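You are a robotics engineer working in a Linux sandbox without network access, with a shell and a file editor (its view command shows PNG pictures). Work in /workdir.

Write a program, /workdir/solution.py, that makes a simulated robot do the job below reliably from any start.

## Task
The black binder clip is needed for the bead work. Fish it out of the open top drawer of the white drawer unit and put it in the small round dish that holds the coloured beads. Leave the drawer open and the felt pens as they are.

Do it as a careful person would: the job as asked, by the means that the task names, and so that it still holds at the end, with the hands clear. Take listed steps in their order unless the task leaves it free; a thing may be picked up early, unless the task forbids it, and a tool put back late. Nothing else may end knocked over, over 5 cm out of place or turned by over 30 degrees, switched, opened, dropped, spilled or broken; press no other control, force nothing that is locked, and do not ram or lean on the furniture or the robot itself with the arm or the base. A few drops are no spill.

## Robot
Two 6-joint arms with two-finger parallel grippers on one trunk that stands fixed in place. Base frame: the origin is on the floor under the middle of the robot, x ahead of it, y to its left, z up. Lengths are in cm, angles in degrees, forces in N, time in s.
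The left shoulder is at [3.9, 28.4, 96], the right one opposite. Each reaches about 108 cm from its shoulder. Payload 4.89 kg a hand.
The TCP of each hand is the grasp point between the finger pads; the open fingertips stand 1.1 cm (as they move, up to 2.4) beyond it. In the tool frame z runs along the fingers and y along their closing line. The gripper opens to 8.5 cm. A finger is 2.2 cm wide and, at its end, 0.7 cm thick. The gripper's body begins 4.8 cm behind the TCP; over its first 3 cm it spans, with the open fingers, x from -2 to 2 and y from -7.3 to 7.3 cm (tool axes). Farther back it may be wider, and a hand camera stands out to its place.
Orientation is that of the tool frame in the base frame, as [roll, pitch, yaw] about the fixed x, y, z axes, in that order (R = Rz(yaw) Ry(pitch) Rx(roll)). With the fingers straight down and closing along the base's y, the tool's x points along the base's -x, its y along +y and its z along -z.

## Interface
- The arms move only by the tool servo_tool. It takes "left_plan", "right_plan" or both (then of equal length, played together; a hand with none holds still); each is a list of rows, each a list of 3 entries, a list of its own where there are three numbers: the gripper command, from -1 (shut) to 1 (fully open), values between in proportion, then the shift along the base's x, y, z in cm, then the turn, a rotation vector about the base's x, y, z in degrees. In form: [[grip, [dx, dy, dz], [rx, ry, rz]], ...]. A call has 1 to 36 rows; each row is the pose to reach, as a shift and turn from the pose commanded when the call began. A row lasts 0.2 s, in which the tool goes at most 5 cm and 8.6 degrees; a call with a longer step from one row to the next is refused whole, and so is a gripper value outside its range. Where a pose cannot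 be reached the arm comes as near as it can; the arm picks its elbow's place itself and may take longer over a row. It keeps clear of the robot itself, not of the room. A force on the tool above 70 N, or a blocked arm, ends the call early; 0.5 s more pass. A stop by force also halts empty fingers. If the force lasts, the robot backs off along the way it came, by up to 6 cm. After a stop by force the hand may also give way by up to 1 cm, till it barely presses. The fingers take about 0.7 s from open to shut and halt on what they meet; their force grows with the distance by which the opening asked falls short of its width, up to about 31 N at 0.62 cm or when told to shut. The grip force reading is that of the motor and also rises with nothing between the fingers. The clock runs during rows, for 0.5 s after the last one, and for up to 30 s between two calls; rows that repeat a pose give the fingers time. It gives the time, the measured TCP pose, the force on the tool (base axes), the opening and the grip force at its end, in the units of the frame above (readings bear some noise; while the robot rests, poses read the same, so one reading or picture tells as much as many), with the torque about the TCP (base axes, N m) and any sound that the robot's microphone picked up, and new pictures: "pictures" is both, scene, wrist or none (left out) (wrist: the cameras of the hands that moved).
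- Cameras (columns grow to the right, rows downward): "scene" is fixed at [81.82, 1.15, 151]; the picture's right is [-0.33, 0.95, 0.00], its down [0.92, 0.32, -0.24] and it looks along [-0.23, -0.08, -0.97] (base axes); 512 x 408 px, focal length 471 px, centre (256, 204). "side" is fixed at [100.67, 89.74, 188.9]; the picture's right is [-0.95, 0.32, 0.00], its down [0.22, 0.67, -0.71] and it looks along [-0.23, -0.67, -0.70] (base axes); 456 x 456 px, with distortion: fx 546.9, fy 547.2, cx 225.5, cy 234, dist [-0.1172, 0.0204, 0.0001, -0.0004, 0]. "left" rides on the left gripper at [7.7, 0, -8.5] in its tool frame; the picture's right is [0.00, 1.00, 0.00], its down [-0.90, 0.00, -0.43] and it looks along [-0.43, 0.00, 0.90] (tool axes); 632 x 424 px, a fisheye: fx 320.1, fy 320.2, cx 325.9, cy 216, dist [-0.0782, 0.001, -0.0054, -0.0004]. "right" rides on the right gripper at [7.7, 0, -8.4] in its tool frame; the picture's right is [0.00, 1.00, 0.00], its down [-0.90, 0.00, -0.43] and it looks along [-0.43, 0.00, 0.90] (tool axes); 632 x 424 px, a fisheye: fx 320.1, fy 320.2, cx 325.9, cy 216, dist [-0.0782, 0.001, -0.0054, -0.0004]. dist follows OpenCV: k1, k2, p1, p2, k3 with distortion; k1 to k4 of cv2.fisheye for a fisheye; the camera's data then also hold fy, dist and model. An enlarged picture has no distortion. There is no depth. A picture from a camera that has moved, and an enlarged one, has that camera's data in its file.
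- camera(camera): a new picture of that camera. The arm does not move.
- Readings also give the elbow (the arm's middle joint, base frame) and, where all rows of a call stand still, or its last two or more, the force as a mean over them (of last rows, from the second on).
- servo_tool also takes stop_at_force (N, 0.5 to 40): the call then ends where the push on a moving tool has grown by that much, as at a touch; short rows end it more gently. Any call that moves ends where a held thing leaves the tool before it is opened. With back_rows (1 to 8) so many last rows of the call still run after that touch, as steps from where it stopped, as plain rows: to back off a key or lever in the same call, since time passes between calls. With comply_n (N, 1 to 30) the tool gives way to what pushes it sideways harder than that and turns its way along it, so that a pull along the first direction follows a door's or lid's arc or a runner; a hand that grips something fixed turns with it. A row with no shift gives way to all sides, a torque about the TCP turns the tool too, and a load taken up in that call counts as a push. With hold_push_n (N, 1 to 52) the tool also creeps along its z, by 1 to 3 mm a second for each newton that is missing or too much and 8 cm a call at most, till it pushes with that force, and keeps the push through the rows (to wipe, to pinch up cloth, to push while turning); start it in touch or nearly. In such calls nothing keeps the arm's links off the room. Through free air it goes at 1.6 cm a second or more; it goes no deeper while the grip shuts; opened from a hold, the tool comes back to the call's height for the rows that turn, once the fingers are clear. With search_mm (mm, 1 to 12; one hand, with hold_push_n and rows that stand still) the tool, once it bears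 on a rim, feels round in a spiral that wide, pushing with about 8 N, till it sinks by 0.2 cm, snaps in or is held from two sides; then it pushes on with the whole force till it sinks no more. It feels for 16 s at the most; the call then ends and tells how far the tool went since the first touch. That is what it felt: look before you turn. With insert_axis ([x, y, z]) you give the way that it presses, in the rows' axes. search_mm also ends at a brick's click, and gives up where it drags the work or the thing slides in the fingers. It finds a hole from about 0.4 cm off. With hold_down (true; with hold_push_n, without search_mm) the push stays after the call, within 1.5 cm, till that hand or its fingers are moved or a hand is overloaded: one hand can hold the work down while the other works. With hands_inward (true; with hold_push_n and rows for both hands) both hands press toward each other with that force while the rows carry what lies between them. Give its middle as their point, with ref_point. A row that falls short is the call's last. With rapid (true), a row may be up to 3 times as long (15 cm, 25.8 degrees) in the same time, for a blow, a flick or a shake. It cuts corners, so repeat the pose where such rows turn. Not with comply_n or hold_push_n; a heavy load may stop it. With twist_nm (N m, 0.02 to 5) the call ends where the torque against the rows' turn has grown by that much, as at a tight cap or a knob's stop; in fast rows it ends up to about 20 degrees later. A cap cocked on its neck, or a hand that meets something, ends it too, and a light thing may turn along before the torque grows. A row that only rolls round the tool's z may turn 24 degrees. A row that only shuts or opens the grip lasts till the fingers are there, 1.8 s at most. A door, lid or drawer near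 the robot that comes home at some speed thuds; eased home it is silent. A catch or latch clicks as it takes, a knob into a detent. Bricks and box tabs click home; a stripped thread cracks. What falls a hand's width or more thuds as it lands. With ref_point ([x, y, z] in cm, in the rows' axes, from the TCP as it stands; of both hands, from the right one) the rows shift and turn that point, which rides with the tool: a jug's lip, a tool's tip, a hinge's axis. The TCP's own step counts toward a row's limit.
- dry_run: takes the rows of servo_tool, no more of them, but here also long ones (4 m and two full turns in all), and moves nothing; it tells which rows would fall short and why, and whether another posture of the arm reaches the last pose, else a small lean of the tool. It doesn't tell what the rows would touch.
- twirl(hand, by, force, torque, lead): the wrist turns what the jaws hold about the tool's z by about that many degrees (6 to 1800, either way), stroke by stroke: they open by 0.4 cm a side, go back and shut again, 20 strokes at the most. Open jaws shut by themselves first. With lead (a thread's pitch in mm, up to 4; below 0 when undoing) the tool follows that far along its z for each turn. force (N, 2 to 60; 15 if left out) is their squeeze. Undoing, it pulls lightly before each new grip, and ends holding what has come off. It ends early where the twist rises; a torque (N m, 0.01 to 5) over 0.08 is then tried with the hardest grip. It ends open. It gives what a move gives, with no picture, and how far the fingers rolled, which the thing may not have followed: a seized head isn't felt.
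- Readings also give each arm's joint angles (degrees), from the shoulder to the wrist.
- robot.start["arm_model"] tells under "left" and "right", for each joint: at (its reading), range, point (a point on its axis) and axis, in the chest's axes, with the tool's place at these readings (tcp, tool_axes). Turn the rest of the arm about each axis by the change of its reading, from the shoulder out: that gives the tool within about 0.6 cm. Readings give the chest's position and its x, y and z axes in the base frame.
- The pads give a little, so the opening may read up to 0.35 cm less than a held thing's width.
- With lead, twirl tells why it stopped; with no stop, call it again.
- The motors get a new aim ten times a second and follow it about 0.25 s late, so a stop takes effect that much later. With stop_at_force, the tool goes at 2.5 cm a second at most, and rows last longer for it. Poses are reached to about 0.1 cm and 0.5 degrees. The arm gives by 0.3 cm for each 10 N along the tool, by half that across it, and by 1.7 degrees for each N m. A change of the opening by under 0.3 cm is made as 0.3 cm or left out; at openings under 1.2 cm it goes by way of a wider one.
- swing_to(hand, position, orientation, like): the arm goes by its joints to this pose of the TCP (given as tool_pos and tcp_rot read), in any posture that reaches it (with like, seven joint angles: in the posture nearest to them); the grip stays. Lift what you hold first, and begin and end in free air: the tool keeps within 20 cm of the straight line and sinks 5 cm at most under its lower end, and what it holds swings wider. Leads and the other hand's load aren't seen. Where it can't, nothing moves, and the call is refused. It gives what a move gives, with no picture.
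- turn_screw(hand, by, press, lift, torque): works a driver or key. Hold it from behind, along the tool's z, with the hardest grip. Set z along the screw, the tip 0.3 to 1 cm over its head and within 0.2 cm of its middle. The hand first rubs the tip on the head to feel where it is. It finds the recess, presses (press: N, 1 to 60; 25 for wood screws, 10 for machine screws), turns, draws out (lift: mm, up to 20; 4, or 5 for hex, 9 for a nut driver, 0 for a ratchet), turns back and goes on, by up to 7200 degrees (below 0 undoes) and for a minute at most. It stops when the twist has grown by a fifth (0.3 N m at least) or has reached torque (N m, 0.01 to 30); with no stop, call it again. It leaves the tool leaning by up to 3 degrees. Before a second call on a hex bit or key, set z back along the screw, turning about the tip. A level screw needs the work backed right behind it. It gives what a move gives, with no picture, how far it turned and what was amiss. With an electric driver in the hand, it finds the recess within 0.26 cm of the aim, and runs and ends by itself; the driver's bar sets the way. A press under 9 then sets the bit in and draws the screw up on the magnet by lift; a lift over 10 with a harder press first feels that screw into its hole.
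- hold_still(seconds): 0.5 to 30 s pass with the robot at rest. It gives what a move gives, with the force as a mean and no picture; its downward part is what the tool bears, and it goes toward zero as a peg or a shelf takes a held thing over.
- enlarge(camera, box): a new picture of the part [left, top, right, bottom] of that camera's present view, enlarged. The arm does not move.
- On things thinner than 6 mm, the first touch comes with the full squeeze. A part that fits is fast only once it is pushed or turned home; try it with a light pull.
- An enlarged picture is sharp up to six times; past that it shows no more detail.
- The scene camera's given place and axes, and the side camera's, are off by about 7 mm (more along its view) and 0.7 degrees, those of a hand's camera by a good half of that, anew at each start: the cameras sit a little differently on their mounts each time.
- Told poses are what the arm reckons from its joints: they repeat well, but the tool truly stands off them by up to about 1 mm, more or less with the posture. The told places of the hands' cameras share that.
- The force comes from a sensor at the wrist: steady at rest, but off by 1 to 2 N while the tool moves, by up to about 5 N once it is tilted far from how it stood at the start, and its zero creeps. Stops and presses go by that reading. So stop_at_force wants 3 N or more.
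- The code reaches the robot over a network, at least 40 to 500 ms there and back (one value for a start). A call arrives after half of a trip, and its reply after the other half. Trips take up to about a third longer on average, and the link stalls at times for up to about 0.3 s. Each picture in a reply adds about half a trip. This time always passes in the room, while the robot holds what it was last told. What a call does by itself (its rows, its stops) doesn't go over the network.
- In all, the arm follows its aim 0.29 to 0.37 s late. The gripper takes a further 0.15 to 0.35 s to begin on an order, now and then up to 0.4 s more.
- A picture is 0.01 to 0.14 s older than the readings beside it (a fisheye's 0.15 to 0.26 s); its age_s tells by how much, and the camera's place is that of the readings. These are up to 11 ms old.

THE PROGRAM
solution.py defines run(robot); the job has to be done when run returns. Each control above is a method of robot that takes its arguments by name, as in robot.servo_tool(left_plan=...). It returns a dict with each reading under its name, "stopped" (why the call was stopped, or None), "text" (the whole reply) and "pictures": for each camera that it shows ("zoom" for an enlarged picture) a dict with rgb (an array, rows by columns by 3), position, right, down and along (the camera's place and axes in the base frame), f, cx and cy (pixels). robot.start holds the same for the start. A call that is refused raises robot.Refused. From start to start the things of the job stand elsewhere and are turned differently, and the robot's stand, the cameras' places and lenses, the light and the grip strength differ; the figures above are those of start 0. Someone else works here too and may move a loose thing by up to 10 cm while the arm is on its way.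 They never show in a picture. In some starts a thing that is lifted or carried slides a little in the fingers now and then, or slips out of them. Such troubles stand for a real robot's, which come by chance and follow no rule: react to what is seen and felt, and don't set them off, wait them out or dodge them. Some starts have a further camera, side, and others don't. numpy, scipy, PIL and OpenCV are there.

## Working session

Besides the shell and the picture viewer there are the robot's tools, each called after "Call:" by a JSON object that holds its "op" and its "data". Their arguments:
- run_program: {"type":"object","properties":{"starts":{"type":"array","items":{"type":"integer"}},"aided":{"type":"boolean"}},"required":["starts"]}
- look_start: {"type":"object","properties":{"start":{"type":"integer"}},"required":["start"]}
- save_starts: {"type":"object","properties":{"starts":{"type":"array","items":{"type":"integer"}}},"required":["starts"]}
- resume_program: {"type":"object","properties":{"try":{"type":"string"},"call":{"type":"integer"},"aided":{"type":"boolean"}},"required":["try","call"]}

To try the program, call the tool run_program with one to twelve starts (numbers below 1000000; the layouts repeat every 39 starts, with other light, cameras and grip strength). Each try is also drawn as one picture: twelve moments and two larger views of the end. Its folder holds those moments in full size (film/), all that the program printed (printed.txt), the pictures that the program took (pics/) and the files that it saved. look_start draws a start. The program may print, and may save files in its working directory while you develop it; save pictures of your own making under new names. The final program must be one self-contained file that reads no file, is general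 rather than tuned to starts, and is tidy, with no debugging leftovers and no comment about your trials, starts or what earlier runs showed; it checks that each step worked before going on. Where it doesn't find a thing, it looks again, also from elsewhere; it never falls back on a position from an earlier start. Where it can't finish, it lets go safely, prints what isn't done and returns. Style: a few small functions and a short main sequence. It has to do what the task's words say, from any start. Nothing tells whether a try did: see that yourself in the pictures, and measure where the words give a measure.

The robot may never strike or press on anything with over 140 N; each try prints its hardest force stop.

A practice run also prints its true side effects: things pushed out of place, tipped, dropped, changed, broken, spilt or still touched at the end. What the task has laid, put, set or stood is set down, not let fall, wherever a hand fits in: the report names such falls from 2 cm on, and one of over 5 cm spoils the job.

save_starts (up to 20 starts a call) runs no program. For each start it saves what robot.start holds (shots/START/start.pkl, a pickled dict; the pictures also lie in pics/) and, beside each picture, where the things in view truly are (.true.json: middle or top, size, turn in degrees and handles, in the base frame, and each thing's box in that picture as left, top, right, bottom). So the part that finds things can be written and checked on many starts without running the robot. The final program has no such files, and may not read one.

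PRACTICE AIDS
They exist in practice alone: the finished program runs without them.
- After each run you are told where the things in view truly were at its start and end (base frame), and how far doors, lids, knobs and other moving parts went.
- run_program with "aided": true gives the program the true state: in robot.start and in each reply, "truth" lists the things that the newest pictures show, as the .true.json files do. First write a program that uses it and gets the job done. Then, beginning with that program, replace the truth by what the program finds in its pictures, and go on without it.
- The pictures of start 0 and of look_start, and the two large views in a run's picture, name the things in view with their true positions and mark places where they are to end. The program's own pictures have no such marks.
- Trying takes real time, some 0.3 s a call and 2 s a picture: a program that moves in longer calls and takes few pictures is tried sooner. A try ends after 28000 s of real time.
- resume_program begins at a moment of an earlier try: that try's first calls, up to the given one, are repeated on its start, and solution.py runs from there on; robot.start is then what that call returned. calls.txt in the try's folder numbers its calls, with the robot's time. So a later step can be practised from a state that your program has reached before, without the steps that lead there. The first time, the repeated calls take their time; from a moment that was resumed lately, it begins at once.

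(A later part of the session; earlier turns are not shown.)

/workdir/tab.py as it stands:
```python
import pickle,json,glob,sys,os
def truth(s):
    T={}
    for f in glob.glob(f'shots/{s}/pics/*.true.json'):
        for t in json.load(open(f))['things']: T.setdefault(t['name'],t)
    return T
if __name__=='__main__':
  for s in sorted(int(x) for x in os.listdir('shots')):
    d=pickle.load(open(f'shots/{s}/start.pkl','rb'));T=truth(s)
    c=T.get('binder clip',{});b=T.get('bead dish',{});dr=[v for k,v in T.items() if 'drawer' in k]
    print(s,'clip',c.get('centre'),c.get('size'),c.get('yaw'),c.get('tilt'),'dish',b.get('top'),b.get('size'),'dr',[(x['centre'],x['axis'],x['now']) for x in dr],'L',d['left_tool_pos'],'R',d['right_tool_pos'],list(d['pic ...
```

View /workdir/m.png

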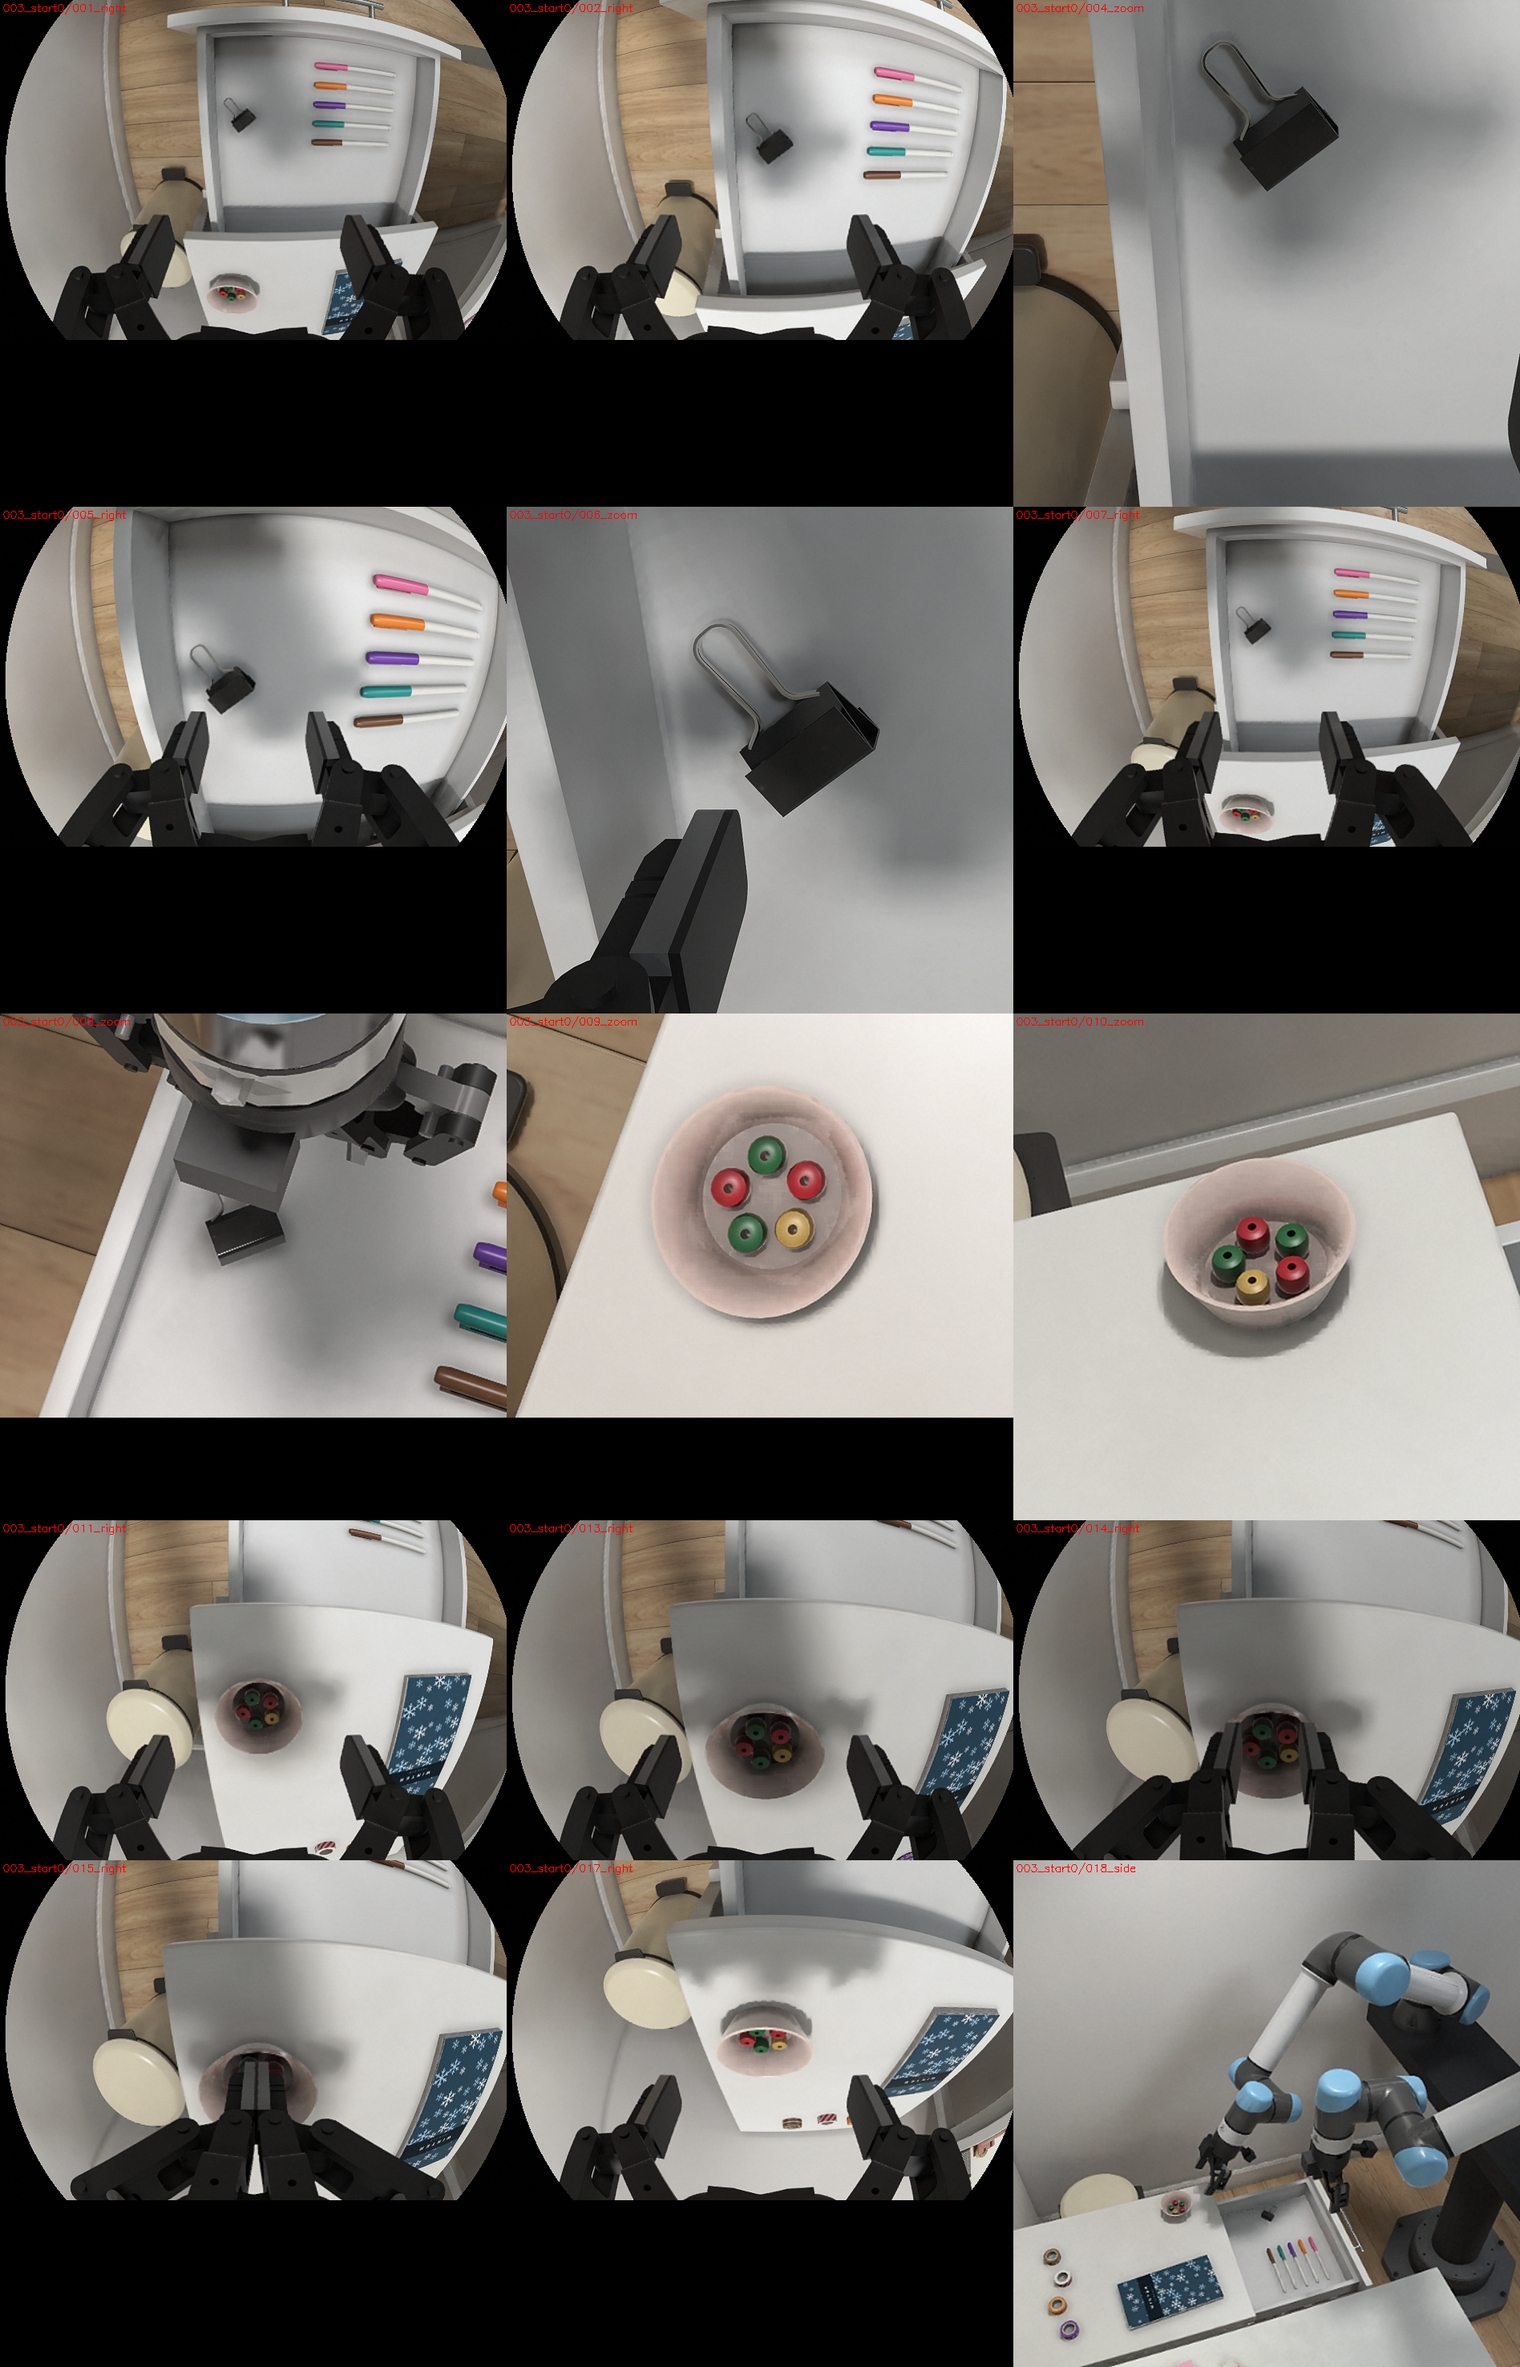

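```bash
cd /workdir; cat > geo.py <<'E'
import numpy as np,cv2,json,pickle
def project(cam,P):
    P=np.asarray(P,float)-np.asarray(cam['position'])
    x,y,z=P@np.asarray(cam['right']),P@np.asarray(cam['down']),P@np.asarray(cam['along'])
    if cam.get('model')=='fisheye':
        r=np.hypot(x,y)+1e-9; t=np.arctan2(r,z); k=cam['dist']
        td=t*(1+k[0]*t**2+k[1]*t**4+k[2]*t**6+k[3]*t**8); a,b=x/r*td,y/r*td
    else:
        a,b=x/z,y/z
        if 'dist' in cam:
            k=cam['dist'];r2=a*a+b*b;s=1+k[0]*r2+k[1]*r2*r2
            a,b=a*s+2*k[2]*a*b+k[3]*(r2+2*a*a),b*s+k[2]*(r2+2*b*b)+2*k[3]*a*b
    return np.stack([cam['cx']+cam['f']*a,cam['cy']+cam.get('fy',cam['f'])*b],-1)
def ortho(cam,z,x0,x1,y0,y1,res=20):
    # rows: x ascending, cols: y ascending
    X,Y=np.meshgrid(np.arange(x0,x1,1/res),np.arange(y0,y1,1/res),indexing='ij')
    uv=project(cam,np.stack([X,Y,np.full_like(X,z)],-1)).astype(np.float32)
    return cv2.remap(cam['rgb'],uv[...,0],uv[...,1],cv2.INTER_CUBIC)
def gridded(cam,z,x0,x1,y0,y1,res=20,step=5):
    im=ortho(cam,z,x0,x1,y0,y1,res)[...,::-1].copy()
    for x in range(int(np.ceil(x0/step))*step,int(x1),step):
        r=int((x-x0)*res); im[r,::3]=(0,0,255); cv2.putText(im,str(x),(0,r),0,.45,(255,0,0),1)
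    for y in range(int(np.ceil(y0/step))*step,int(y1),step):
        c=int((y-y0)*res); im[::3,c]=(0,0,255); cv2.putText(im,str(y),(c,12),0,.45,(255,0,0),1)
    return im
E
python3 -c "
from geo import *
L=pickle.load(open('runs/003_start0/log.pkl','rb'))
seen=set()
for i,r in enumerate(L):
    for t in r.get('truth',[]):
        if t['name'] not in seen or t['name']=='bead dish' and 'size' in t and len(t['size'])==3 and 'x' not in seen: print(t); seen.add(t['name'])
    for c,p in r['pictures'].items(): print(i,c,p['rgb'].shape,{k:v for k,v in p.items() if k!='rgb'} if c=='zoom' else '')
print(L[0].keys())
a=L[0]['pictures']['right'];b=L[5]['pictures']['right'];c=L[9]['pictures']['right']
ims=[gridded(a,z,45,86,-18,28,15) for z in (49,55,57,60)]
cv2.imwrite('m.png',np.vstack([np.hstack(ims[:2]),np.hstack(ims[2:])]))
"
```

```text
{'name': 'binder clip', 'centre': [65.2, -8.3, 49.9], 'size': [3.2, 5.3, 1.7], 'yaw': 129.0, 'tilt': 0, 'foot_top_z': [49.0, 50.7]}
{'name': 'bead dish', 'top': [90.9, -9.4, 60.4], 'size': [4.4, 4.4], 'yaw': -84.0}
{'name': 'top drawer unit drawer', 'centre': [70.8, 5.0, 50.3], 'handles': [[46.7, 5.0, 51.6]], 'moves': 'slides', 'axis': [-1.0, 0.0, 0.0], 'now': 30.0, 'shut_open': [0.0, 45.5]}
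{'name': 'wooden bead', 'centre': [89.5, -10.0, 61.0], 'size': [1.5, 1.5, 1.2], 'yaw': -84.0, 'tilt': 0, 'foot_top_z': [60.4, 61.6]}
{'name': 'purple felt pen cap', 'centre': [63.9, 5.5, 49.5], 'size': [1.0, 1.2, 5.0], 'yaw': -170.0, 'tilt': 90, 'foot_top_z': [49.0, 50.0]}
{'name': 'teal felt pen cap', 'centre': [66.9, 5.5, 49.5], 'size': [1.0, 1.2, 5.0], 'yaw': -170.0, 'tilt': 90, 'foot_top_z': [49.0, 50.0]}
{'name': 'orange felt pen cap', 'centre': [60.9, 5.5, 49.5], 'size': [1.0, 1.2, 5.0], 'yaw': -170.0, 'tilt': 90, 'foot_top_z': [49.0, 50.0]}
{'name': 'brown felt pen cap', 'centre': [69.9, 5.5, 49.5], 'size': [1.0, 1.2, 5.0], 'yaw': -170.0, 'tilt': 90, 'foot_top_z': [49.0, 50.0]}
{'name': 'pink felt pen cap', 'centre': [57.9, 5.5, 49.5], 'size': [1.0, 1.2, 5.0], 'yaw': -170.0, 'tilt': 90, 'foot_top_z': [49.0, 50.0]}
{'name': 'bead dish', 'centre': [90.9, -9.4, 61.6], 'size': [8.4, 8.2, 3.1], 'yaw': -84.0, 'tilt': 0, 'foot_top_z': [60.0, 63.1]}
{'name': 'purple felt pen', 'centre': [63.8, 10.3, 49.5], 'size': [0.9, 0.9, 13.4], 'yaw': -168.0, 'tilt': 90, 'foot_top_z': [49.0, 50.0]}
{'name': 'teal felt pen', 'centre': [66.8, 10.3, 49.5], 'size': [0.9, 0.9, 13.4], 'yaw': -168.0, 'tilt': 90, 'foot_top_z': [49.0, 50.0]}
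0 right (424, 632, 3) 
{'name': 'orange felt pen', 'centre': [60.8, 10.3, 49.5], 'size': [0.9, 0.9, 13.4], 'yaw': -168.0, 'tilt': 90, 'foot_top_z': [49.0, 50.0]}
{'name': 'brown felt pen', 'centre': [69.8, 10.3, 49.5], 'size': [0.9, 0.9, 13.4], 'yaw': -168.0, 'tilt': 90, 'foot_top_z': [49.0, 50.0]}
{'name': 'bead dish', 'centre': [90.9, -9.4, 61.6], 'size': [8.4, 8.2, 3.1], 'yaw': -84.0, 'tilt': 0, 'foot_top_z': [60.0, 63.1]}
1 right (424, 632, 3) 
{'name': 'bead dish', 'centre': [90.9, -9.4, 61.6], 'size': [8.4, 8.2, 3.1], 'yaw': -84.0, 'tilt': 0, 'foot_top_z': [60.0, 63.1]}
2 zoom (632, 632, 3) {'position': array([57.5 , -8.44, 74.59]), 'right': array([-0.0014,  1.    , -0.0032]), 'down': array([0.9037, 0.0027, 0.4282]), 'along': array([ 0.4282, -0.0022, -0.9037]), 'f': 915.1, 'cx': 315.4, 'cy': 268.0, 'age_s': 0.225}
{'name': 'pink felt pen', 'centre': [57.8, 10.3, 49.5], 'size': [0.9, 0.9, 13.4], 'yaw': -168.0, 'tilt': 90, 'foot_top_z': [49.0, 50.0]}
{'name': 'bead dish', 'centre': [90.9, -9.4, 61.6], 'size': [8.4, 8.2, 3.1], 'yaw': -84.0, 'tilt': 0, 'foot_top_z': [60.0, 63.1]}
3 right (424, 632, 3) 
{'name': 'bead dish', 'centre': [90.9, -9.4, 61.6], 'size': [8.4, 8.2, 3.1], 'yaw': -84.0, 'tilt': 0, 'foot_top_z': [60.0, 63.1]}
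4 zoom (632, 632, 3) {'position': array([57.54, -5.42, 66.6 ]), 'right': array([-0.0012,  1.    , -0.0027]), 'down': array([0.9034, 0.0023, 0.4287]), 'along': array([ 0.4287, -0.0018, -0.9034]), 'f': 869.9, 'cx': 482.8, 'cy': 267.0, 'age_s': 0.22}
{'name': 'bead dish', 'centre': [90.9, -9.4, 61.6], 'size': [8.4, 8.2, 3.1], 'yaw': -84.0, 'tilt': 0, 'foot_top_z': [60.0, 63.1]}
5 right (424, 632, 3) 
{'name': 'bead dish', 'centre': [90.9, -9.4, 61.6], 'size': [8.4, 8.2, 3.1], 'yaw': -84.0, 'tilt': 0, 'foot_top_z': [60.0, 63.1]}
6 zoom (408, 512, 3) {'position': array([ 81.82,   1.15, 151.  ]), 'right': array([-0.3259,  0.9454,  0.    ]), 'down': array([ 0.9172,  0.3161, -0.2427]), 'along': array([-0.2294, -0.0791, -0.9701]), 'f': 2232.8, 'cx': 317.7, 'cy': 19.0, 'age_s': 0.052}
{'name': 'bead dish', 'centre': [90.9, -9.4, 61.6], 'size': [8.4, 8.2, 3.1], 'yaw': -84.0, 'tilt': 0, 'foot_top_z': [60.0, 63.1]}
7 zoom (408, 512, 3) {'position': array([ 81.82,   1.15, 151.  ]), 'right': array([-0.3259,  0.9454,  0.    ]), 'down': array([ 0.9172,  0.3161, -0.2427]), 'along': array([-0.2294, -0.0791, -0.9701]), 'f': 2232.8, 'cx': 602.3, 'cy': -550.3, 'age_s': 0.049}
{'name': 'bead dish', 'centre': [90.9, -9.4, 61.6], 'size': [8.4, 8.2, 3.1], 'yaw': -84.0, 'tilt': 0, 'foot_top_z': [60.0, 63.1]}
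8 zoom (456, 456, 3) {'position': array([100.67,  89.74, 188.9 ]), 'right': array([-0.948 ,  0.3184,  0.    ]), 'down': array([ 0.2238,  0.6663, -0.7113]), 'along': array([-0.2265, -0.6743, -0.7028]), 'f': 3232.1, 'cx': 689.8, 'cy': -242.6, 'age_s': 0.054}
{'name': 'bead dish', 'centre': [90.9, -9.4, 61.6], 'size': [8.4, 8.2, 3.1], 'yaw': -84.0, 'tilt': 0, 'foot_top_z': [60.0, 63.1]}
{'name': 'cover of the winter sticker book', 'centre': [98.0, 14.0, 61.0], 'moves': 'turns', 'axis': [-0.07, 1.0, 0.0], 'pivot': [109.3, 14.8, 61.0], 'now': -0.0, 'shut_open': [0.0, 183.0]}
{'name': 'winter sticker book', 'centre': [98.0, 14.0, 60.5], 'size': [12.3, 22.4, 0.9], 'yaw': -86.0, 'tilt': 0, 'foot_top_z': [60.0, 60.9]}
9 right (424, 632, 3) 
{'name': 'bead dish', 'centre': [90.9, -9.4, 61.6], 'size': [8.4, 8.2, 3.1], 'yaw': -84.0, 'tilt': 0, 'foot_top_z': [60.0, 63.1]}
10 right (424, 632, 3) 
{'name': 'bead dish', 'centre': [90.9, -9.4, 61.6], 'size': [8.4, 8.2, 3.1], 'yaw': -84.0, 'tilt': 0, 'foot_top_z': [60.0, 63.1]}
11 right (424, 632, 3) 
{'name': 'bead dish', 'centre': [90.9, -9.4, 61.6], 'size': [8.4, 8.2, 3.1], 'yaw': -84.0, 'tilt': 0, 'foot_top_z': [60.0, 63.1]}
12 right (424, 632, 3) 
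{'name': 'bead dish', 'centre': [90.9, -9.4, 61.6], 'size': [8.4, 8.2, 3.1], 'yaw': -84.0, 'tilt': 0, 'foot_top_z': [60.0, 63.1]}
13 right (424, 632, 3) 
{'name': 'bead dish', 'centre': [90.9, -9.4, 61.6], 'size': [8.4, 8.2, 3.1], 'yaw': -84.0, 'tilt': 0, 'foot_top_z': [60.0, 63.1]}
14 side (456, 456, 3) 
dict_keys(['stopped', 'text', 'time_s', 'left_tool_pos', 'left_tcp_rot', 'left_contact_force', 'left_mean force', 'left_wrist_torque', 'left_grip_width', 'left_gripper_force', 'left_joint angles', 'left_elbow', 'right_tool_pos', 'right_tcp_rot', 'right_contact_force', 'right_mean force', 'right_wrist_torque', 'right_grip_width', 'right_gripper_force', 'right_joint angles', 'right_elbow', "right joints allow a turn about the tool's z of", 'chest position', 'chest axes', 'truth', 'pictures'])
```

View /workdir/m.png

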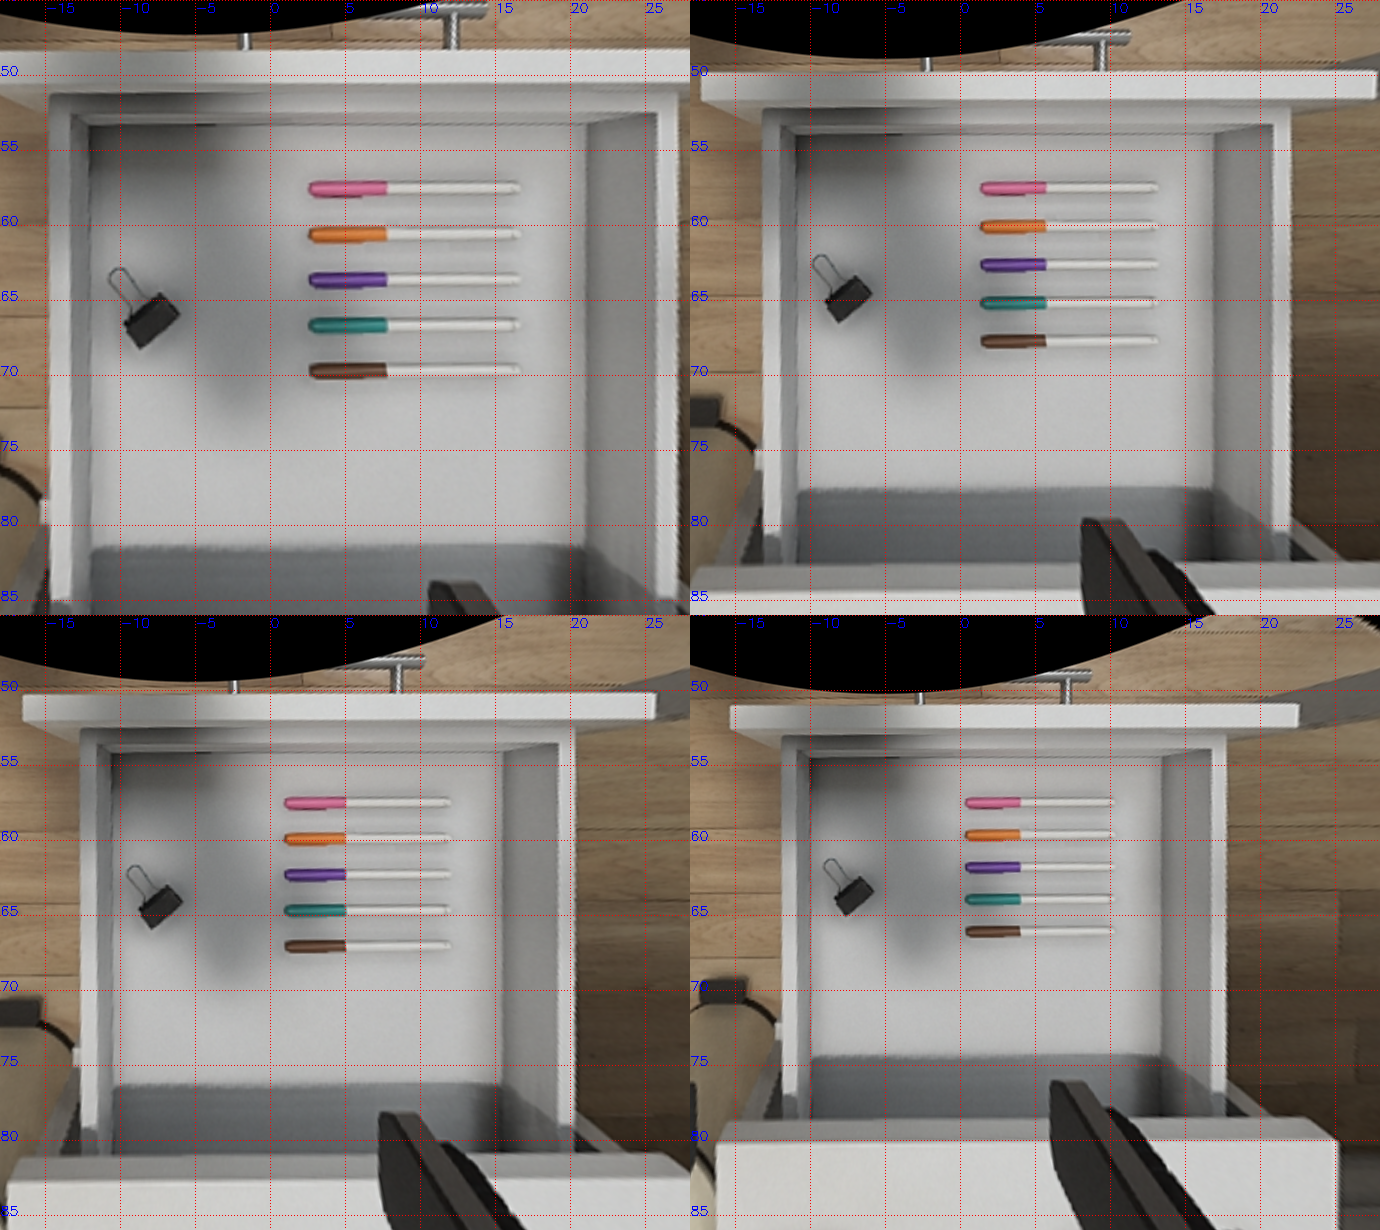

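```bash
cd /workdir; cat > dist.py <<'E'
from tab import truth
import numpy as np,pickle,cv2
def unit(s):
    T=truth(s%39) 
    a=np.array(T['pink felt pen']['centre'][:2]); b=np.array(T['teal felt pen']['centre'][:2])
    yaw=np.round(np.degrees(np.arctan2(*(b-a)[::-1]))/5)*5; c,sn=np.cos(np.radians(yaw)),np.sin(np.radians(yaw))
    R=np.array([[c,-sn],[sn,c]])
    return a-R@[57.8-80,5.3],yaw,R
if __name__=='__main__':
  im=np.full((900,1000,3),255,np.uint8); P=lambda p:(int((p[1]+25)*20),int((p[0]+30)*20))
  cv2.rectangle(im,P((-26.8,-16.5)),P((0,16.5)),(0,0,0))
  for s in range(39):
    T=truth(s); o,yaw,R=unit(s); c=T['binder clip']; p=R.T@(np.array(c['centre'][:2])-o); a=np.radians(c['yaw']-yaw)
    ex=np.array([np.cos(a),np.sin(a)]);ey=np.array([-np.sin(a),np.cos(a)])
    d=R.T@(np.array(T['bead dish']['top'][:2])-o)
    print(s,o.round(1),yaw,'clip',p.round(1),round(np.degrees(a)),'dish',d.round(1),'reachR %.0f %.0f'%(np.hypot(c['centre'][0]-6,c['centre'][1]+42),np.hypot(T['bead dish']['top'][0]-6,T['bead dish']['top'][1]+42)))
    pts=[(-1.6,-2.65),(1.6,-2.65),(1.6,-.45),(.6,-.45),(.6,2.65),(-.6,2.65),(-.6,-.45),(-1.6,-.45)]
    col=tuple(int(x) for x in np.random.randint(0,200,3))
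    cv2.polylines(im,[np.array([P(p+x*ex+y*ey) for x,y in pts])],True,col,1); cv2.putText(im,str(s),P(p-1.5*ey),0,.4,col)
  for i in range(5): cv2.line(im,P((-22.2+3*i,-2)),P((-22.2+3*i,12)),(255,0,0),18)
  cv2.imwrite('m.png',im[:640,130:870])
E
python3 dist.py
```

```text
0 [80.  5.] 0.0 clip [-14.8 -13.3] 129 dish [ 10.9 -14.4] reachR 68 91
1 [80.  5.] 0.0 clip [-3.8 -2. ] 165 dish [ 20.5 -17.6] reachR 83 99
2 [80.  5.] 0.0 clip [-14.5  -8.7] 87 dish [  7.  -12.7] reachR 71 88Traceback (most recent call last):
  File "/workdir/dist.py", line 13, in <module>
    T=truth(s); o,yaw,R=unit(s); c=T['binder clip']; p=R.T@(np.array(c['centre'][:2])-o); a=np.radians(c['yaw']-yaw)
                        ~~~~^^^
  File "/workdir/dist.py", line 5, in unit
    a=np.array(T['pink felt pen']['centre'][:2]); b=np.array(T['teal felt pen']['centre'][:2])
               ~^^^^^^^^^^^^^^^^^
KeyError: 'pink felt pen'
```

View /workdir/m.png

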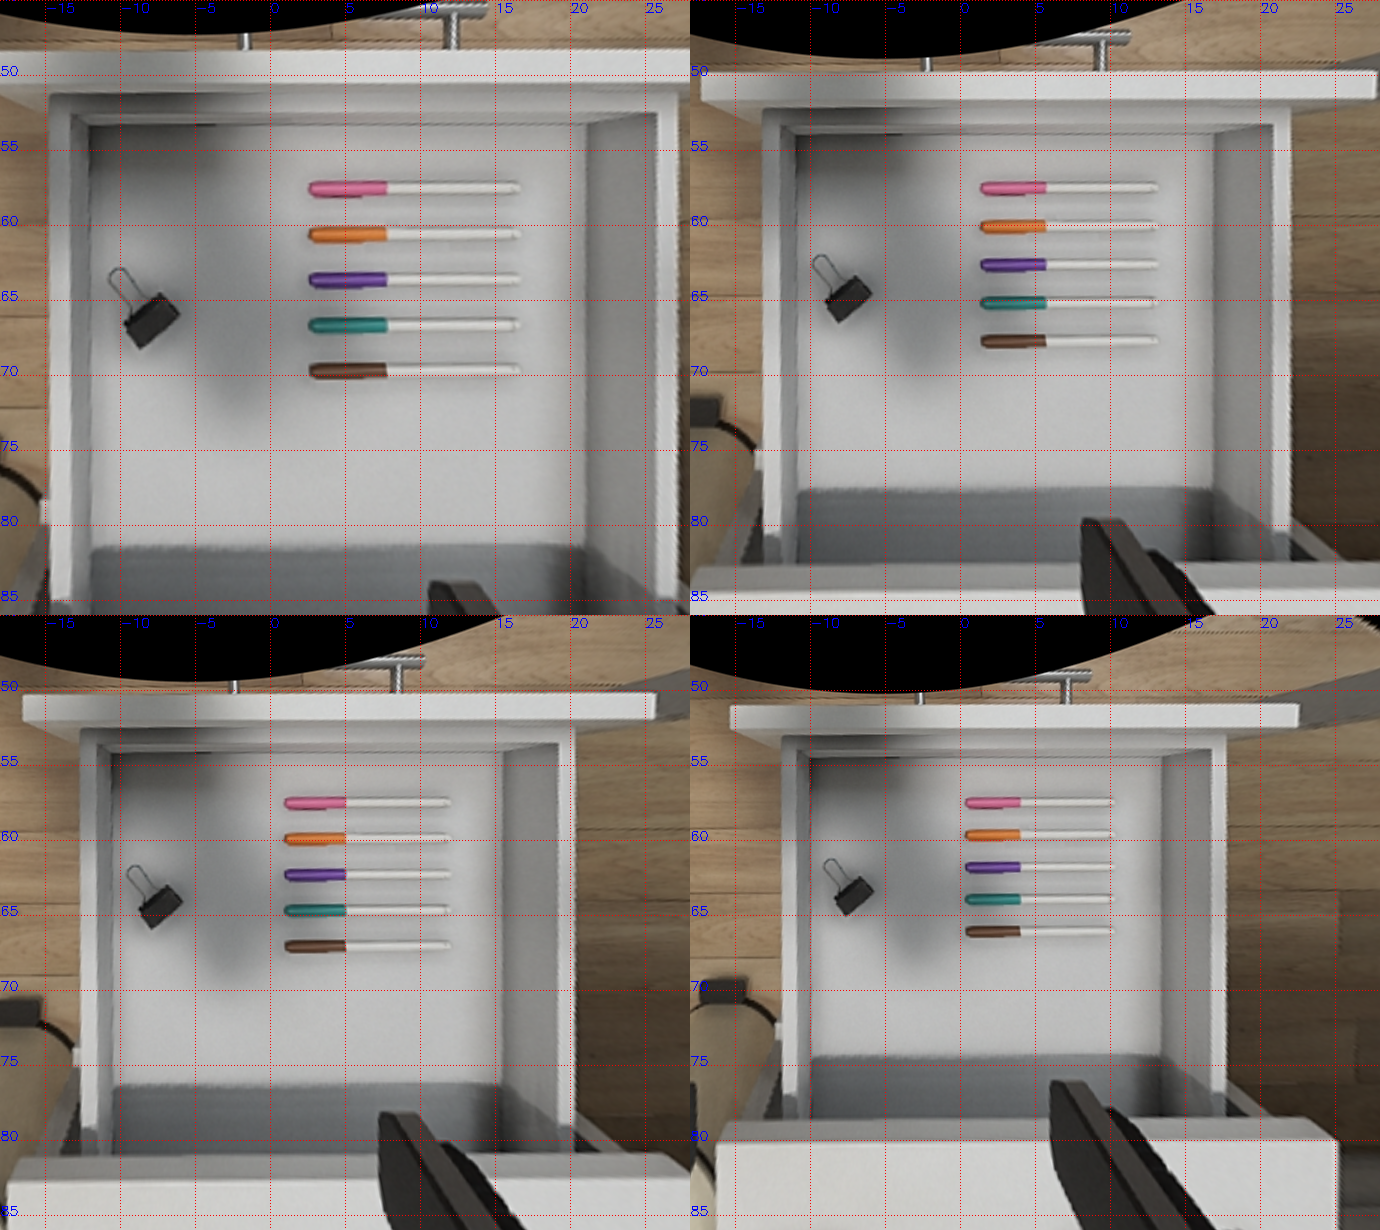

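```bash
cd /workdir; python3 - <<'E'
s=open('dist.py').read()
a=s.index("    a=np.array(T['pink");b=s.index("if __name__")
s=s[:a]+'''    A=[];B=[]
    for i,n in enumerate(['pink','orange','purple','teal','brown']):
        if n+' felt pen' in T: A.append([-22.2+3*i,5.3]);B.append(T[n+' felt pen']['centre'][:2])
        if n+' felt pen cap' in T: A.append([-22.1+3*i,.5]);B.append(T[n+' felt pen cap']['centre'][:2])
    A=np.array(A);B=np.array(B);za=(A-A.mean(0))@[1,1j];zb=(B-B.mean(0))@[1,1j]
    yaw=np.round(np.degrees(np.angle((zb*za.conj()).sum()))/5)*5; c,sn=np.cos(np.radians(yaw)),np.sin(np.radians(yaw))
    R=np.array([[c,-sn],[sn,c]])
    return B.mean(0)-R@A.mean(0),yaw,R
'''+s[b:]
open('dist.py','w').write(s)
E
python3 dist.py
```

```text
0 [80.  5.] 0.0 clip [-14.8 -13.3] 129 dish [ 10.9 -14.4] reachR 68 91
1 [80.  5.] 0.0 clip [-3.8 -2. ] 165 dish [ 20.5 -17.6] reachR 83 99
2 [80.  5.] 0.0 clip [-14.5  -8.7] 87 dish [  7.  -12.7] reachR 71 88
3 [ 59.9 -42.5] 0.0 clip [-14.2 -15.6] 82 dish [  9.  -42.1] reachR 43 76
4 [80.  5.] 0.0 clip [-23.6  -8.9] -90 dish [  7.2 -15. ] reachR 63 87
5 [85.  5.] 0.0 clip [ -7.7 -13.3] -143 dish [  9.5 -13.2] reachR 79 95
6 [80.  5.] 0.0 clip [-15.8  -6.6] 125 dish [ 4.5 -8.2] reachR 71 88
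7 [85.  5.] 0.0 clip [-20.1 -10.5] -49 dish [  4.8 -11.1] reachR 69 91
8 [80.  5.] 0.0 clip [-3.9 -8.5] -22 dish [ 9.1 -8.7] reachR 80 92
9 [75.  0.] 0.0 clip [-6.1 -9.5] -158 dish [  5.9 -12.7] reachR 71 80/workdir/dist.py:9: RuntimeWarning: Mean of empty slice.
  A=np.array(A);B=np.array(B);za=(A-A.mean(0))@[1,1j];zb=(B-B.mean(0))@[1,1j]
numpy/_core/_methods.py:144: RuntimeWarning: invalid value encountered in scalar divide
  ret = ret.dtype.type(ret / rcount)
Traceback (most recent call last):
  File "/workdir/dist.py", line 17, in <module>
    T=truth(s); o,yaw,R=unit(s); c=T['binder clip']; p=R.T@(np.array(c['centre'][:2])-o); a=np.radians(c['yaw']-yaw)
                        ~~~~^^^
  File "/workdir/dist.py", line 9, in unit
    A=np.array(A);B=np.array(B);za=(A-A.mean(0))@[1,1j];zb=(B-B.mean(0))@[1,1j]
                                   ~~~~~~~~~~~~~^~~~~~~
ValueError: matmul: Input operand 1 has a mismatch in its core dimension 0, with gufunc signature (n?,k),(k,m?)->(n?,m?) (size 2 is different from 0)
```

View /workdir/m.png

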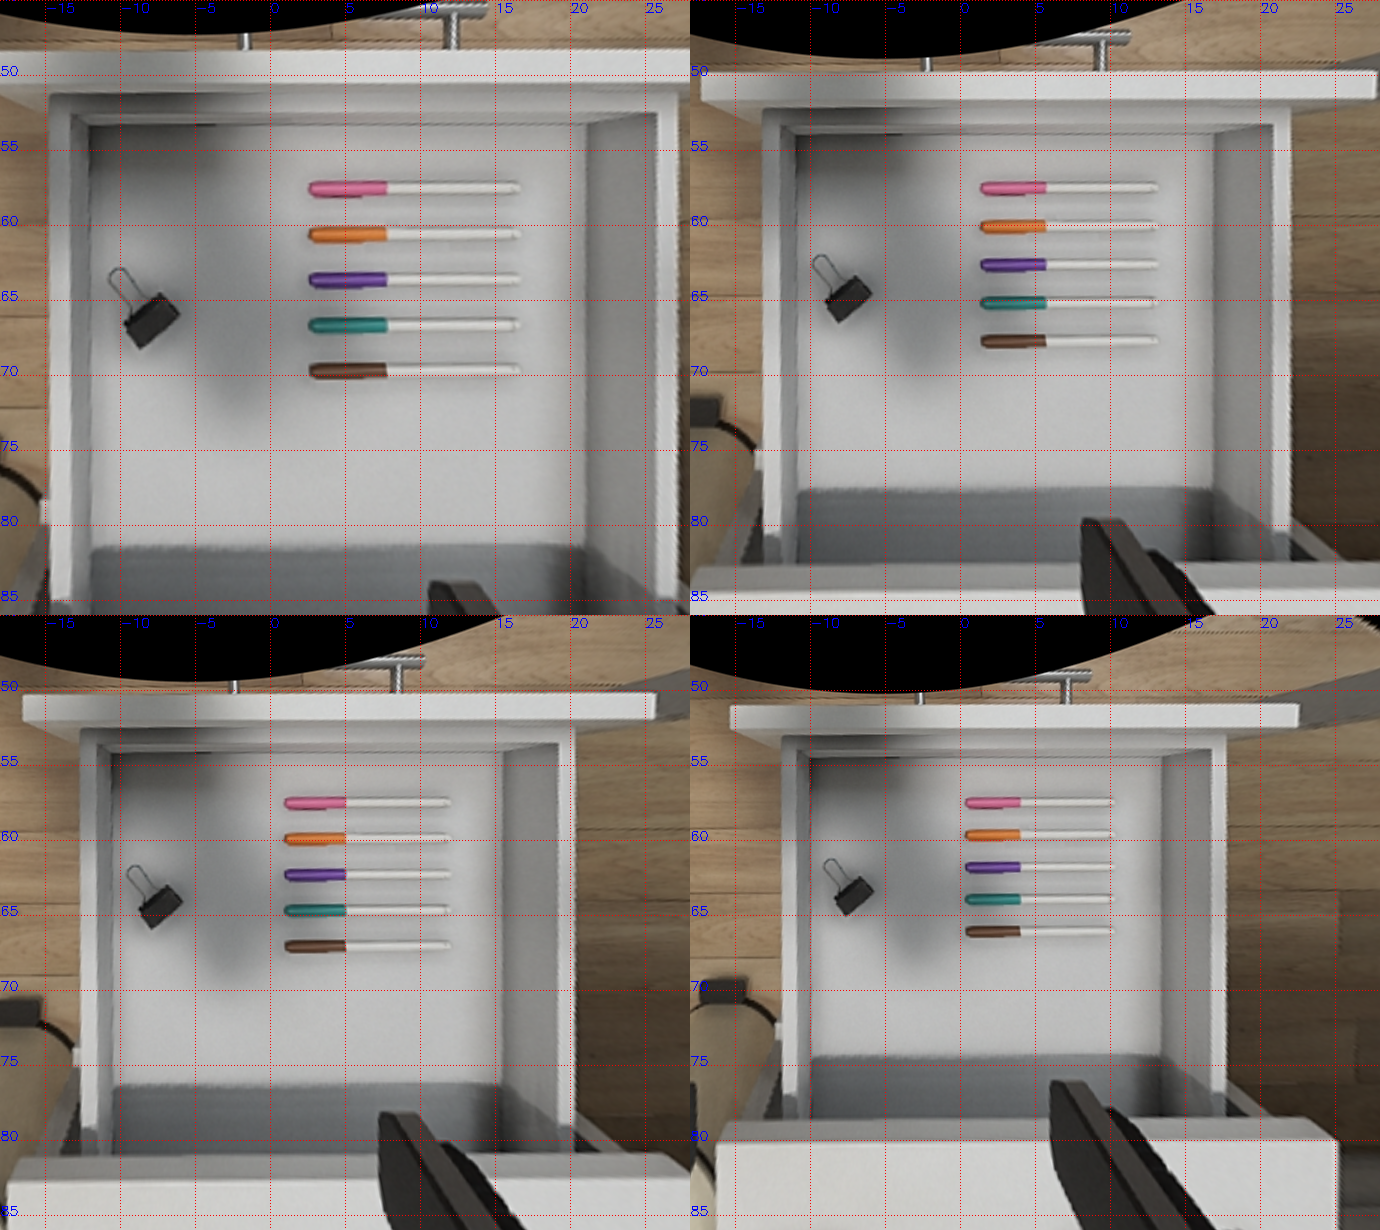

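```bash
cd /workdir; cat > per.py <<'E'
import numpy as np, cv2
from geo import project
def turn2(a):
    c,s=np.cos(np.radians(a)),np.sin(np.radians(a)); return np.array([[c,-s],[s,c]])
def plan_view(view,centre,half,step,z):
    n=int(round(half/step)); t=np.arange(-n,n+1)*step
    x,y=np.meshgrid(centre[0]+t,centre[1]+t,indexing='ij')
    uv=project(view,np.stack([x,y,np.full_like(x,z)],-1)).astype(np.float32)
    return cv2.remap(view['rgb'].astype(np.float32),uv[...,0],uv[...,1],cv2.INTER_LINEAR,borderValue=(np.nan,)*3)
def edge_maps(img,soft=0.05):
    img=cv2.GaussianBlur(np.log(img+20),(0,0),0.9)
    gx,gy=np.gradient(img,axis=(0,1))
    xx,yy,xy=(gx*gx).mean(2),(gy*gy).mean(2),(gx*gy).mean(2)
    e=xx+yy
    w=1/(e+soft**2)
    return np.nan_to_num((xx-yy)*w),np.nan_to_num(2*xy*w)
def outline(segs,gap):
    P=[]
    for z,a,b in segs:
        a,b=np.array(a,float),np.array(b,float); d=b-a; n=max(1,int(np.hypot(*d)/gap))
        for t in (np.arange(n)+.5)/n: P.append([*(a+t*d),z,np.degrees(np.arctan2(d[0],-d[1]))])
    return np.array(P)
def match(view,marks,centre,reach,step,yaws,soft=0.05):
    size=np.hypot(marks[:,0],marks[:,1]).max()+step
    maps={z:edge_maps(plan_view(view,centre,reach+size,step,z),soft) for z in set(marks[:,2])}
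    n=int(reach/step); mid=len(maps[marks[0,2]][0])//2; best=(-1,)
    for yaw in yaws:
        total=np.zeros((2*n+1,2*n+1),np.float32)
        at=np.round(marks[:,:2]@turn2(yaw).T/step).astype(int)+mid-n
        for (i,j),z,a in zip(at,marks[:,2],np.radians(2*(marks[:,3]+yaw))):
            c,s=(m[i:i+2*n+1,j:j+2*n+1] for m in maps[z])
            total+=np.float32(np.cos(a))*c+np.float32(np.sin(a))*s
        k=np.unravel_index(total.argmax(),total.shape)
        if total[k]/len(marks)>best[0]: best=(total[k]/len(marks),np.array(centre)+(np.array(k)-n)*step,yaw)
    return best
def unit_marks(gap=2.5):
    S=[(60,(0,-21),(0,21)),(57.5,(-29.8,-21),(-29.8,21)),(57.5,(-28,-21),(-28,21))]
    for s in (1,-1): S+=[(60,(0,21*s),(25,21*s)),(55,(-27,17.7*s),(-2,17.7*s)),(55,(-27,16.5*s),(-2,16.5*s))]
    return outline(S,gap)
E
cat > t1.py <<'E'
from per import *
import pickle,time,json
U={}
for s in range(40):
    d=pickle.load(open(f'shots/{s}/start.pkl','rb')); v=d['pictures']['scene']; t=time.time()
    c=v['position']+v['along']*(55-v['position'][2])/v['along'][2]
    r=match(v,unit_marks(),c[:2],45,0.5,np.arange(-90,91,2.))
    r2=match(v,unit_marks(1),r[1],2,0.2,r[2]+np.arange(-2,2.1,.5),0.03)
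    print(s,'%.2f'%r[0],r[1].round(1),r[2],'| %.2f'%r2[0],r2[1].round(1),r2[2],'%.1f'%(time.time()-t))
    U[s]=[*r2[1],r2[2]]
json.dump(U,open('units_raw.json','w'))
E
python3 t1.py
```

```text
0 0.62 [81.6  5.3] 2.0 | 0.77 [81.8  5.3] 1.0 0.7
1 0.81 [80.8  6.6] 0.0 | 0.89 [80.6  6.8] 0.0 0.7
2 0.79 [80.4  6.2] 0.0 | 0.87 [80.   6.6] 0.5 0.7
3 0.44 [ 54.7 -49.2] -44.0 | 0.47 [ 54.3 -49. ] -44.5 0.7
4 0.73 [81.8  5.2] 0.0 | 0.83 [81.6  5. ] 0.0 0.6
5 0.71 [84.9  7.9] 0.0 | 0.81 [85.1  8.3] 0.5 0.6
6 0.79 [80.1  6.5] 0.0 | 0.87 [80.1  6.7] 0.0 0.6
7 0.78 [84.9  6.2] 0.0 | 0.86 [85.1  6.4] 0.0 0.7
8 0.70 [80.6  5. ] 0.0 | 0.78 [80.4  4.8] 0.5 0.7
9 0.64 [75.2 -1. ] 0.0 | 0.75 [75.2 -1. ] -0.5 0.7
10 0.82 [81.5  5.1] 2.0 | 0.92 [81.3  5.1] 1.0 0.7
11 0.74 [82.   0.3] 0.0 | 0.84 [82.  -0.1] -0.5 0.6
12 0.87 [81.3  4.6] 0.0 | 0.92 [81.1  4.6] 0.0 0.6
13 0.77 [75.8  7.1] 0.0 | 0.87 [76.   7.1] -0.5 0.6
14 0.86 [80.8  4.6] 0.0 | 0.93 [81.   4.6] 0.0 0.7
15 0.65 [80.1 -0. ] 0.0 | 0.66 [79.7 -0.2] -0.5 0.7
16 0.70 [81.1  4.2] 0.0 | 0.80 [81.1  4.2] -0.5 0.7
17 0.66 [80.9  3.4] 0.0 | 0.66 [80.7  3.8] -0.5 0.7
18 0.77 [85.1  6.3] 0.0 | 0.79 [85.1  6.3] 0.5 0.7
19 0.77 [85.7  5.8] 0.0 | 0.86 [85.7  5.6] -0.5 0.6
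20 0.76 [75.5  4.4] 0.0 | 0.82 [75.5  5. ] -0.5 0.5
21 0.74 [85.5  5.1] 0.0 | 0.78 [85.5  5.1] -0.5 0.6
22 0.77 [80.9  0.3] 0.0 | 0.84 [80.7  0.3] 0.0 0.6
23 0.73 [74.5  0.9] 0.0 | 0.84 [74.5  1.1] 0.0 0.5
24 0.68 [80.3  4.5] 0.0 | 0.77 [80.5  4.7] 0.0 0.6
25 0.82 [84.9  3.1] 0.0 | 0.92 [84.9  3.1] 0.0 0.5
26 0.79 [80.   4.7] 0.0 | 0.91 [80.   5.1] 0.5 0.5
27 0.63 [78.7  5.6] 2.0 | 0.71 [78.7  5.6] 1.0 0.5
28 0.59 [84.8  5.4] 0.0 | 0.57 [84.4  6.2] 0.0 0.5
29 0.84 [76.2  6.3] 0.0 | 0.89 [75.8  6.1] -0.5 0.6
30 0.68 [80.1  5.5] 0.0 | 0.62 [79.7  6.1] 0.0 0.5
31 0.82 [66.8 -2.2] 0.0 | 0.84 [66.8 -2.2] -0.5 0.5
32 0.78 [79.7  5.7] 0.0 | 0.81 [79.7  5.7] 0.5 0.8
33 0.46 [86.   6.5] 0.0 | 0.52 [86.2  6.5] 0.0 0.8
34 0.59 [79.   3.8] 0.0 | 0.63 [78.8  4.4] -0.5 0.5
35 0.63 [80.4  3.5] 0.0 | 0.75 [80.2  3.7] 0.5 0.6
36 0.71 [79.6  2.3] 0.0 | 0.75 [79.4  2.5] 0.0 0.6
37 0.75 [81.6  3.8] 0.0 | 0.80 [81.6  4.6] -0.5 0.6
38 0.69 [80.5  1.4] 2.0 | 0.78 [80.5  1.2] 0.5 0.7
39 0.55 [80.1  6. ] 0.0 | 0.67 [80.5  5.8] 0.0 0.6
```

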